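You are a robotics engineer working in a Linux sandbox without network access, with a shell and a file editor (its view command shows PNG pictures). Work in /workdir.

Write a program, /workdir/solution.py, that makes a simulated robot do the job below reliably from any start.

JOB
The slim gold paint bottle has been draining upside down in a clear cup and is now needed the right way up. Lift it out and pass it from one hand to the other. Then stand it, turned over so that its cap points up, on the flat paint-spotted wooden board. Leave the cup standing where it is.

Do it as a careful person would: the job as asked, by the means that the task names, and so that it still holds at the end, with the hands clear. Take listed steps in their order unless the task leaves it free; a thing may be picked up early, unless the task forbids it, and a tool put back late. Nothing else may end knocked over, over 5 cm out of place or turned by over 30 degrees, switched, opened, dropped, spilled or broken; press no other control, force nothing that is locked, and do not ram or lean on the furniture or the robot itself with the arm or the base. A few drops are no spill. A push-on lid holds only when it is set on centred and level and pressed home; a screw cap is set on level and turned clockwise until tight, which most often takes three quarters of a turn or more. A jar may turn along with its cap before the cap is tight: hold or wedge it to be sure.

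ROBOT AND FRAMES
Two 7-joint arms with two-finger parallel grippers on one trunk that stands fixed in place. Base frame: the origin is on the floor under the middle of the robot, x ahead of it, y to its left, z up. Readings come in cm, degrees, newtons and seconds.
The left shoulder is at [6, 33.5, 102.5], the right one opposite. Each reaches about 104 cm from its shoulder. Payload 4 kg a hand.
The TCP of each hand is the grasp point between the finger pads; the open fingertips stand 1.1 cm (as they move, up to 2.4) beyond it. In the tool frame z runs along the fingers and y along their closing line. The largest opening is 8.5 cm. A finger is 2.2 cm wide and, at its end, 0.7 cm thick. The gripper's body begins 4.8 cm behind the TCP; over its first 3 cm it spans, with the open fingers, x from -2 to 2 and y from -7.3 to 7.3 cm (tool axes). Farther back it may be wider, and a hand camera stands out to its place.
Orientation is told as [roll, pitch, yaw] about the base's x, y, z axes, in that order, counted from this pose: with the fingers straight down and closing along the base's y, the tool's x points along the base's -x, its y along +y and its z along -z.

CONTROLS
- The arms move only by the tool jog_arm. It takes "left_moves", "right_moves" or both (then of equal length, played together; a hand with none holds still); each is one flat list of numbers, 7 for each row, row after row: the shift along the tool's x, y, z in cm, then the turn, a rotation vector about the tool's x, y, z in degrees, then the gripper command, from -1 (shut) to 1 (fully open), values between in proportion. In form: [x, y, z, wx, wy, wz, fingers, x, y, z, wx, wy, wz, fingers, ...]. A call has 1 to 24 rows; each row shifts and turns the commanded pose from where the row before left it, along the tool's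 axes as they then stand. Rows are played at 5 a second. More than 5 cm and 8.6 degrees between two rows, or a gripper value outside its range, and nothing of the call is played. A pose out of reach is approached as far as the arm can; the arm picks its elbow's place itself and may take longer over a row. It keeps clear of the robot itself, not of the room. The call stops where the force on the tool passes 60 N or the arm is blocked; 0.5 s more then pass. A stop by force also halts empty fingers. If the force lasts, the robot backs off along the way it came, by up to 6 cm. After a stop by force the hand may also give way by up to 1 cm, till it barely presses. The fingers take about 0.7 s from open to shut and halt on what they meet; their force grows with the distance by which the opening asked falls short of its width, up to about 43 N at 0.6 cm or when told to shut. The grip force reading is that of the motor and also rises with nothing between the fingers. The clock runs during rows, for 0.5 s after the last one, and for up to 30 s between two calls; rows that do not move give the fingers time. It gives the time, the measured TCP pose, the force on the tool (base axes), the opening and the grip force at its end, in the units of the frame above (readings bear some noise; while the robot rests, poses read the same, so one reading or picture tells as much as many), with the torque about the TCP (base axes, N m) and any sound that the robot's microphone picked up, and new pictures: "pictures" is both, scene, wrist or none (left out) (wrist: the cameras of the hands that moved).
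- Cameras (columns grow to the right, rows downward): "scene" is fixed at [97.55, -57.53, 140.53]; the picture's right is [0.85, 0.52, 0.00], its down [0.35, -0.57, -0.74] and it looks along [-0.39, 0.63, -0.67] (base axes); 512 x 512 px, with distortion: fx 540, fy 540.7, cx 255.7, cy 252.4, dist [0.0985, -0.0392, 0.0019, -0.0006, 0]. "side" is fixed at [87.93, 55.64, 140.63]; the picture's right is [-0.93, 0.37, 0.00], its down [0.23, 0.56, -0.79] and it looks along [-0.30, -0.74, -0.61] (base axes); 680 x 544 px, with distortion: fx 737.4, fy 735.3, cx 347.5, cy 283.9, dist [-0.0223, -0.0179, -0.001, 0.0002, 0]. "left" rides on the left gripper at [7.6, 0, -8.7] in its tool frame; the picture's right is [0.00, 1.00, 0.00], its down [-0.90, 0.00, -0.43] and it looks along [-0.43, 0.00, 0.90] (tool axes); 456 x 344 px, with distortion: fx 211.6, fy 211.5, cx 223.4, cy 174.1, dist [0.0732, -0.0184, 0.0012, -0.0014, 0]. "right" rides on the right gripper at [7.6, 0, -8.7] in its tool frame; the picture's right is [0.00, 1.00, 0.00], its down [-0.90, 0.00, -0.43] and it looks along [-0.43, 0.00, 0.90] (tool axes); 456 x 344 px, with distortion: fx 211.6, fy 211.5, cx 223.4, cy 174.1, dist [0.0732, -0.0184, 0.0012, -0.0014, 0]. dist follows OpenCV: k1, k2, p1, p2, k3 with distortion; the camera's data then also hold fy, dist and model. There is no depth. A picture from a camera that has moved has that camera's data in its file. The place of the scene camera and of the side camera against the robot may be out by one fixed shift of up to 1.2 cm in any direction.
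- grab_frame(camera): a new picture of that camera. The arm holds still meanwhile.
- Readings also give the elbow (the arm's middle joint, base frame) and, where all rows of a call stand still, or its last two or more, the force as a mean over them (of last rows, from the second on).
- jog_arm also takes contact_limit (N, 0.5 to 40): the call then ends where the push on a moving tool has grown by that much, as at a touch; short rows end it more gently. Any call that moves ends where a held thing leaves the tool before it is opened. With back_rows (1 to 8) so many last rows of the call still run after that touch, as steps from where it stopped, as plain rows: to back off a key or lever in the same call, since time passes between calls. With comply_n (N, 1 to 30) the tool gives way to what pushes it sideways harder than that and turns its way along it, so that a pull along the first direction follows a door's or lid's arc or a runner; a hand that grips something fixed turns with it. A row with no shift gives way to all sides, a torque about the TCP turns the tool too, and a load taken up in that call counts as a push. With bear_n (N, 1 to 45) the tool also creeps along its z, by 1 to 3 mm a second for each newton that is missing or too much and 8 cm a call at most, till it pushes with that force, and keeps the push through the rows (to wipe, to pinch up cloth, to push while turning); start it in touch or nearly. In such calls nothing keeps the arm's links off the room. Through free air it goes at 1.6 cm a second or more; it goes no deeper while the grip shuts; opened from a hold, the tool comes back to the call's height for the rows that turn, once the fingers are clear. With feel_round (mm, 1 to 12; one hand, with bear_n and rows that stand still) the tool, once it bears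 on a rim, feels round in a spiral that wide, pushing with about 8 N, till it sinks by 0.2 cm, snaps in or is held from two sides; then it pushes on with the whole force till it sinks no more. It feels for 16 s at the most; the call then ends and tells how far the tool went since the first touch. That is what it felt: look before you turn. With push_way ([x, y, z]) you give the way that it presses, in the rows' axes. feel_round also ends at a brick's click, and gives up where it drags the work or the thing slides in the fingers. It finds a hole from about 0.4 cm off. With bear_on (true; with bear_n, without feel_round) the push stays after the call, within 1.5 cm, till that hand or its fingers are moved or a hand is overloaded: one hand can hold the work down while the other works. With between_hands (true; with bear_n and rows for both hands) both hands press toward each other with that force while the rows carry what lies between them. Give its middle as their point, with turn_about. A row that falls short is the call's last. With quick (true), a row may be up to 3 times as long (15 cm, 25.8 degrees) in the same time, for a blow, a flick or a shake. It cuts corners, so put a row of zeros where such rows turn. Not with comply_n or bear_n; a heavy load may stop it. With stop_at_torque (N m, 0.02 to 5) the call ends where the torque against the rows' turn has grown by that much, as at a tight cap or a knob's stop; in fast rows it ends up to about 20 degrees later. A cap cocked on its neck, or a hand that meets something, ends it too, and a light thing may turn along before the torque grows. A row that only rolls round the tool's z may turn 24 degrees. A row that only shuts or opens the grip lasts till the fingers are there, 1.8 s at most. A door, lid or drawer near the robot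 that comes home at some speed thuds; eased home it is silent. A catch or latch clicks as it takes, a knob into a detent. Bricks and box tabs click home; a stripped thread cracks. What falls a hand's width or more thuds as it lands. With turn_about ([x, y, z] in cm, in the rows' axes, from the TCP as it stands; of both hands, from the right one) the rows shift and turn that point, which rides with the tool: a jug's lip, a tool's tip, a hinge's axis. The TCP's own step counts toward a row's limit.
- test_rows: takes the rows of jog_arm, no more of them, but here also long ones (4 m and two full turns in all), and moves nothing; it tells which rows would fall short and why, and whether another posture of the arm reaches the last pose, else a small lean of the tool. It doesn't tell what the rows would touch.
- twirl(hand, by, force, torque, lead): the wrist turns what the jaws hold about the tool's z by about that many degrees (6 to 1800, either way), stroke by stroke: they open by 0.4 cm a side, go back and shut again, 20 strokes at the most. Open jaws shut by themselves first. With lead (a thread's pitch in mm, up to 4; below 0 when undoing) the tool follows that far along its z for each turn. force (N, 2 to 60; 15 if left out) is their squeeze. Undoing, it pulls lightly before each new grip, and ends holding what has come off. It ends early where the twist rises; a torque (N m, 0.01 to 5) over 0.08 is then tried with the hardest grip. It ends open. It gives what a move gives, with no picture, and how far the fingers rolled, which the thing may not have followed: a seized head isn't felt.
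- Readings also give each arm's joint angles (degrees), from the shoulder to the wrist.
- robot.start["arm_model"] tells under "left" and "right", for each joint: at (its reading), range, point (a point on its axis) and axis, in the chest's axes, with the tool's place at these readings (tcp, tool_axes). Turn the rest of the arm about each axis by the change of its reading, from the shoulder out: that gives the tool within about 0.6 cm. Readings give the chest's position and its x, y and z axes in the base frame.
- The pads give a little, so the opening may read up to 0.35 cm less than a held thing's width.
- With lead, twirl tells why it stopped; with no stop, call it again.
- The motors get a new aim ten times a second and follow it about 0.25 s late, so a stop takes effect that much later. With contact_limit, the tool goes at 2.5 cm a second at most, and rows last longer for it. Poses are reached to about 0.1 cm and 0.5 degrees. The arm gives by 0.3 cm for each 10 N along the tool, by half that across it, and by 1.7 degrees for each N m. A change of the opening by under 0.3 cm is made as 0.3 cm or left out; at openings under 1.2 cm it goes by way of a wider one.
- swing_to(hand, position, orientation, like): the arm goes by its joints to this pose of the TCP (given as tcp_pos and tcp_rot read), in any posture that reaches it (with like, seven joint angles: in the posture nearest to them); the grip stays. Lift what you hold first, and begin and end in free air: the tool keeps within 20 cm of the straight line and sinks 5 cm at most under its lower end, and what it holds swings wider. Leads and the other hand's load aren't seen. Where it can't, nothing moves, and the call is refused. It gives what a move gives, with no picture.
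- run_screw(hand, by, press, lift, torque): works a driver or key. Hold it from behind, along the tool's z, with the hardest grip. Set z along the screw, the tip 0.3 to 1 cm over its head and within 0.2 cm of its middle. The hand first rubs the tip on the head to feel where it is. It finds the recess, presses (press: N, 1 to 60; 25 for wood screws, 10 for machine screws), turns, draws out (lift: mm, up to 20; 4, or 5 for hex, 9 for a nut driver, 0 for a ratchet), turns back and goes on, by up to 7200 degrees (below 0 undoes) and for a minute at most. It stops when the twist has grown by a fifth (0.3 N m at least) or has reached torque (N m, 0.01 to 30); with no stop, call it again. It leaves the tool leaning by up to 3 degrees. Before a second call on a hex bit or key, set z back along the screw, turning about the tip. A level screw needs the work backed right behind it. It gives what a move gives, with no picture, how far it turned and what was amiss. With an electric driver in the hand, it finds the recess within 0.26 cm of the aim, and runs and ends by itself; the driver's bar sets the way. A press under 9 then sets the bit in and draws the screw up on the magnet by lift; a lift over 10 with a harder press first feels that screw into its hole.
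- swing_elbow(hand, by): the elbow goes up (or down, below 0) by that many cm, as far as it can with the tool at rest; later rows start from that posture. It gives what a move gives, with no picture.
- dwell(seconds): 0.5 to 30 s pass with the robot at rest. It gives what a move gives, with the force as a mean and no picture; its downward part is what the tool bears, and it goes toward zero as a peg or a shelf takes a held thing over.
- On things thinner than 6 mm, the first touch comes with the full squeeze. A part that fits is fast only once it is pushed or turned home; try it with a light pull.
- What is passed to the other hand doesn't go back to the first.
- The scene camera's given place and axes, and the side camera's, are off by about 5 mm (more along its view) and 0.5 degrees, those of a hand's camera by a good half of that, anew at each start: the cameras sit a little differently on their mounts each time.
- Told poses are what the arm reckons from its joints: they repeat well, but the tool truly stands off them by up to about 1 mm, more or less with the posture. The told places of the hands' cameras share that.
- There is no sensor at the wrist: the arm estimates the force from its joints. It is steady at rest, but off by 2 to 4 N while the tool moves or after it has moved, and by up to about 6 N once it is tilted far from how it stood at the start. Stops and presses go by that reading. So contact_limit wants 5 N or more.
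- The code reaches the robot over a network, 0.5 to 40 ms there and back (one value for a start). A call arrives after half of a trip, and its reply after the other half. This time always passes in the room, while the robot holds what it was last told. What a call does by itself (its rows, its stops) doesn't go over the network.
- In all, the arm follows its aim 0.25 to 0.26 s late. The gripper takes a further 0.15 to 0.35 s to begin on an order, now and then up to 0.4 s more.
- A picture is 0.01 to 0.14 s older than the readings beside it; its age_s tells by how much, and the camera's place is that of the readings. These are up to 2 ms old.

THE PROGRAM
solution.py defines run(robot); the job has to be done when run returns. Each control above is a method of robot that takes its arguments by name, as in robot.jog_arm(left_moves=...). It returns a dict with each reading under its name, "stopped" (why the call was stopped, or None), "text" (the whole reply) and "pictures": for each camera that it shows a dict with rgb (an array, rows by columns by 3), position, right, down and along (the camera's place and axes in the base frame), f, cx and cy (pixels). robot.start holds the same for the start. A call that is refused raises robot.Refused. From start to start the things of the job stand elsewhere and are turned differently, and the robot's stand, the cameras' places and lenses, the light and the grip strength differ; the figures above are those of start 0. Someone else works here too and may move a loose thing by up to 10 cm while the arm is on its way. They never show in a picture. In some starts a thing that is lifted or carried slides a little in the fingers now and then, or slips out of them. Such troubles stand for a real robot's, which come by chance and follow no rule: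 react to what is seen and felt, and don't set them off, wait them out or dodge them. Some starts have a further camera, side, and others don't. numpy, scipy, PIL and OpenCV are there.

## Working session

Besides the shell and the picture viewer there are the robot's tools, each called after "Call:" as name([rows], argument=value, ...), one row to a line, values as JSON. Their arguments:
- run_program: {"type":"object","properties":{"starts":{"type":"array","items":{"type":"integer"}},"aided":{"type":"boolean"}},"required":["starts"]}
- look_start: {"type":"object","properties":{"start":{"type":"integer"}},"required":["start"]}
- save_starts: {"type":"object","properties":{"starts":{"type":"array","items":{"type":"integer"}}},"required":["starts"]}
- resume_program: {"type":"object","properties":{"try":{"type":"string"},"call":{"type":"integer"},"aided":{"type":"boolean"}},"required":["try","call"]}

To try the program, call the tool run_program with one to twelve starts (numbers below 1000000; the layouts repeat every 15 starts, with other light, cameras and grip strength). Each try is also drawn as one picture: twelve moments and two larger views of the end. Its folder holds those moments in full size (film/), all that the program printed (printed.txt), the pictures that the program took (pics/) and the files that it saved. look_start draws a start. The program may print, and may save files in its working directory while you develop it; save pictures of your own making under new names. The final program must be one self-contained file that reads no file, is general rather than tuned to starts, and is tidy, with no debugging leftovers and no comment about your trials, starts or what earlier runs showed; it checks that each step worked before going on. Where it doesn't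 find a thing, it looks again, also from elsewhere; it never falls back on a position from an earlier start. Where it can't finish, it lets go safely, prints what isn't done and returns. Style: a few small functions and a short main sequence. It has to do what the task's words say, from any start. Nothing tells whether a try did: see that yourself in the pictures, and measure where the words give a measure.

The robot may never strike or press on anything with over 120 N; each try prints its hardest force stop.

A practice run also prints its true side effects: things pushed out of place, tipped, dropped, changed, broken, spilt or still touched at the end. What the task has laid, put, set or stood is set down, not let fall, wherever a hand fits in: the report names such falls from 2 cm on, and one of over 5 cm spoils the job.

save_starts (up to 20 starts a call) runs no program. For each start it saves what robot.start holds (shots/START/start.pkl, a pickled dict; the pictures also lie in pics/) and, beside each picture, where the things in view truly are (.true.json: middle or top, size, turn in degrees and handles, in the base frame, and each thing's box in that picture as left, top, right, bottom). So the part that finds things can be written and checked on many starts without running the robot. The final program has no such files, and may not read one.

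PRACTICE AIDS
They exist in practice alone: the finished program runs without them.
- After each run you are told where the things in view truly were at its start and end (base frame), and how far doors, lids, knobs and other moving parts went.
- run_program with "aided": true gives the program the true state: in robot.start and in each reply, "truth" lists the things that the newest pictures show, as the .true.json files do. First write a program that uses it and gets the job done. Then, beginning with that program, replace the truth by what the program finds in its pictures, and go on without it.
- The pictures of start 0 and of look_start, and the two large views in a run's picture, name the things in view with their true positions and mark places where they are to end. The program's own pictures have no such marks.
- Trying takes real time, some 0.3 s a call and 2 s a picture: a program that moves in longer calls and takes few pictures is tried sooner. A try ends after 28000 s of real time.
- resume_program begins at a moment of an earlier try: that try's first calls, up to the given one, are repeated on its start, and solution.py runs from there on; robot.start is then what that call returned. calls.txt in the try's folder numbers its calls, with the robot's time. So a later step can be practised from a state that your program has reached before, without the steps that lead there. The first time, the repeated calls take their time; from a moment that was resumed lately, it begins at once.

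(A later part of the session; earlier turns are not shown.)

```bash
cd /workdir && wc -l solution.py && cmp solution.py main.py && echo same && python -m py_compile solution.py && echo compiles && grep -nE "open\(|pickle|truth|imwrite|\.save\(" solution.py; ls runs | tail -15
```

```text
530 solution.py
same
compiles
035_start10027
035_start123459
035_start45009
036_start10012
036_start10018
036_start10044
036_start10048
036_start10057
036_start10119
036_start1304
036_start20013
036_start20017
036_start246012
036_start432119
036_start67902
```

View /workdir/runs/036_start10048/film.png

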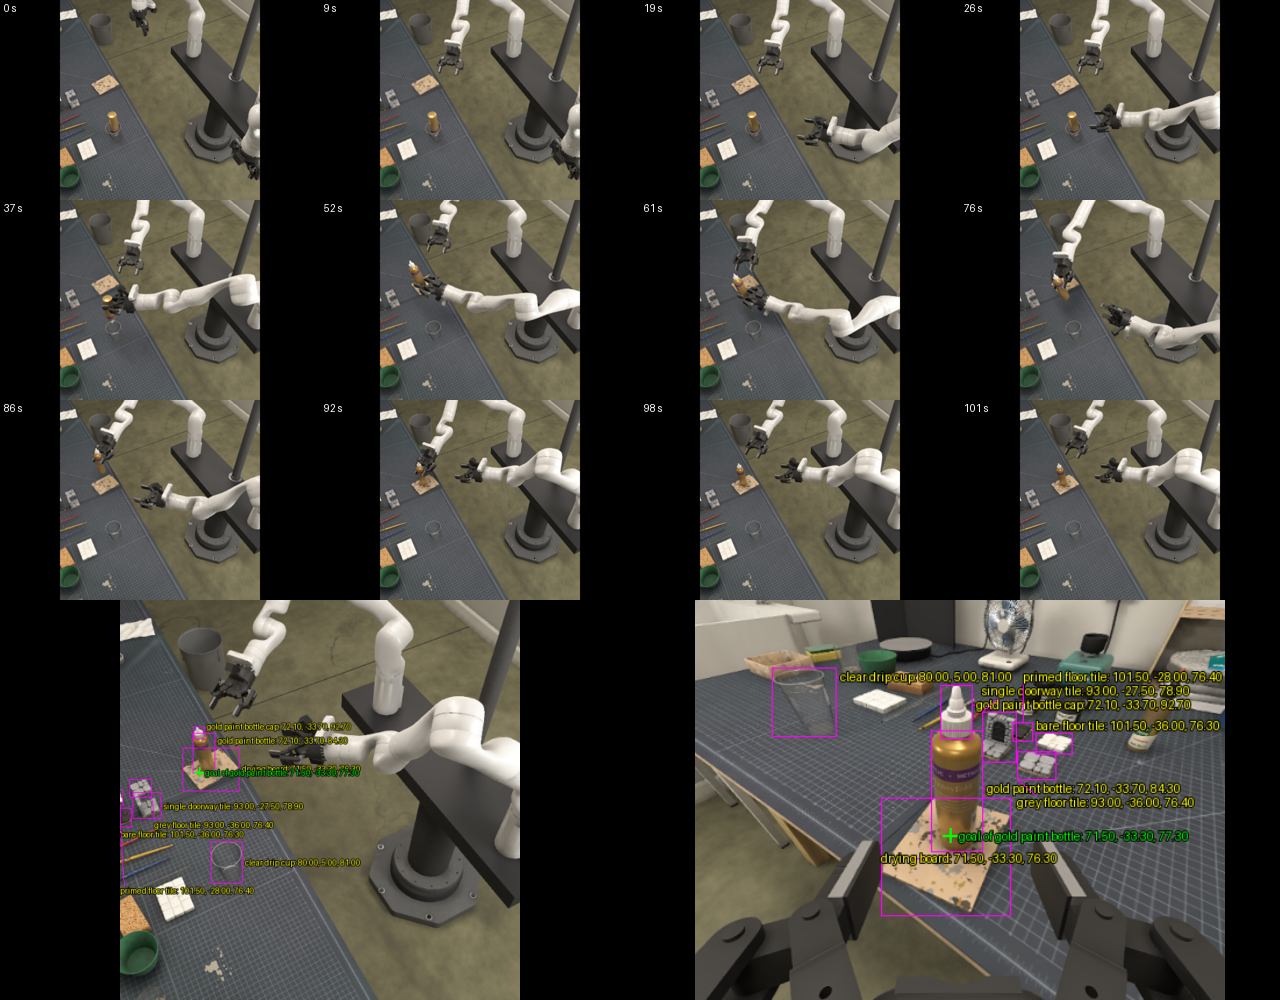

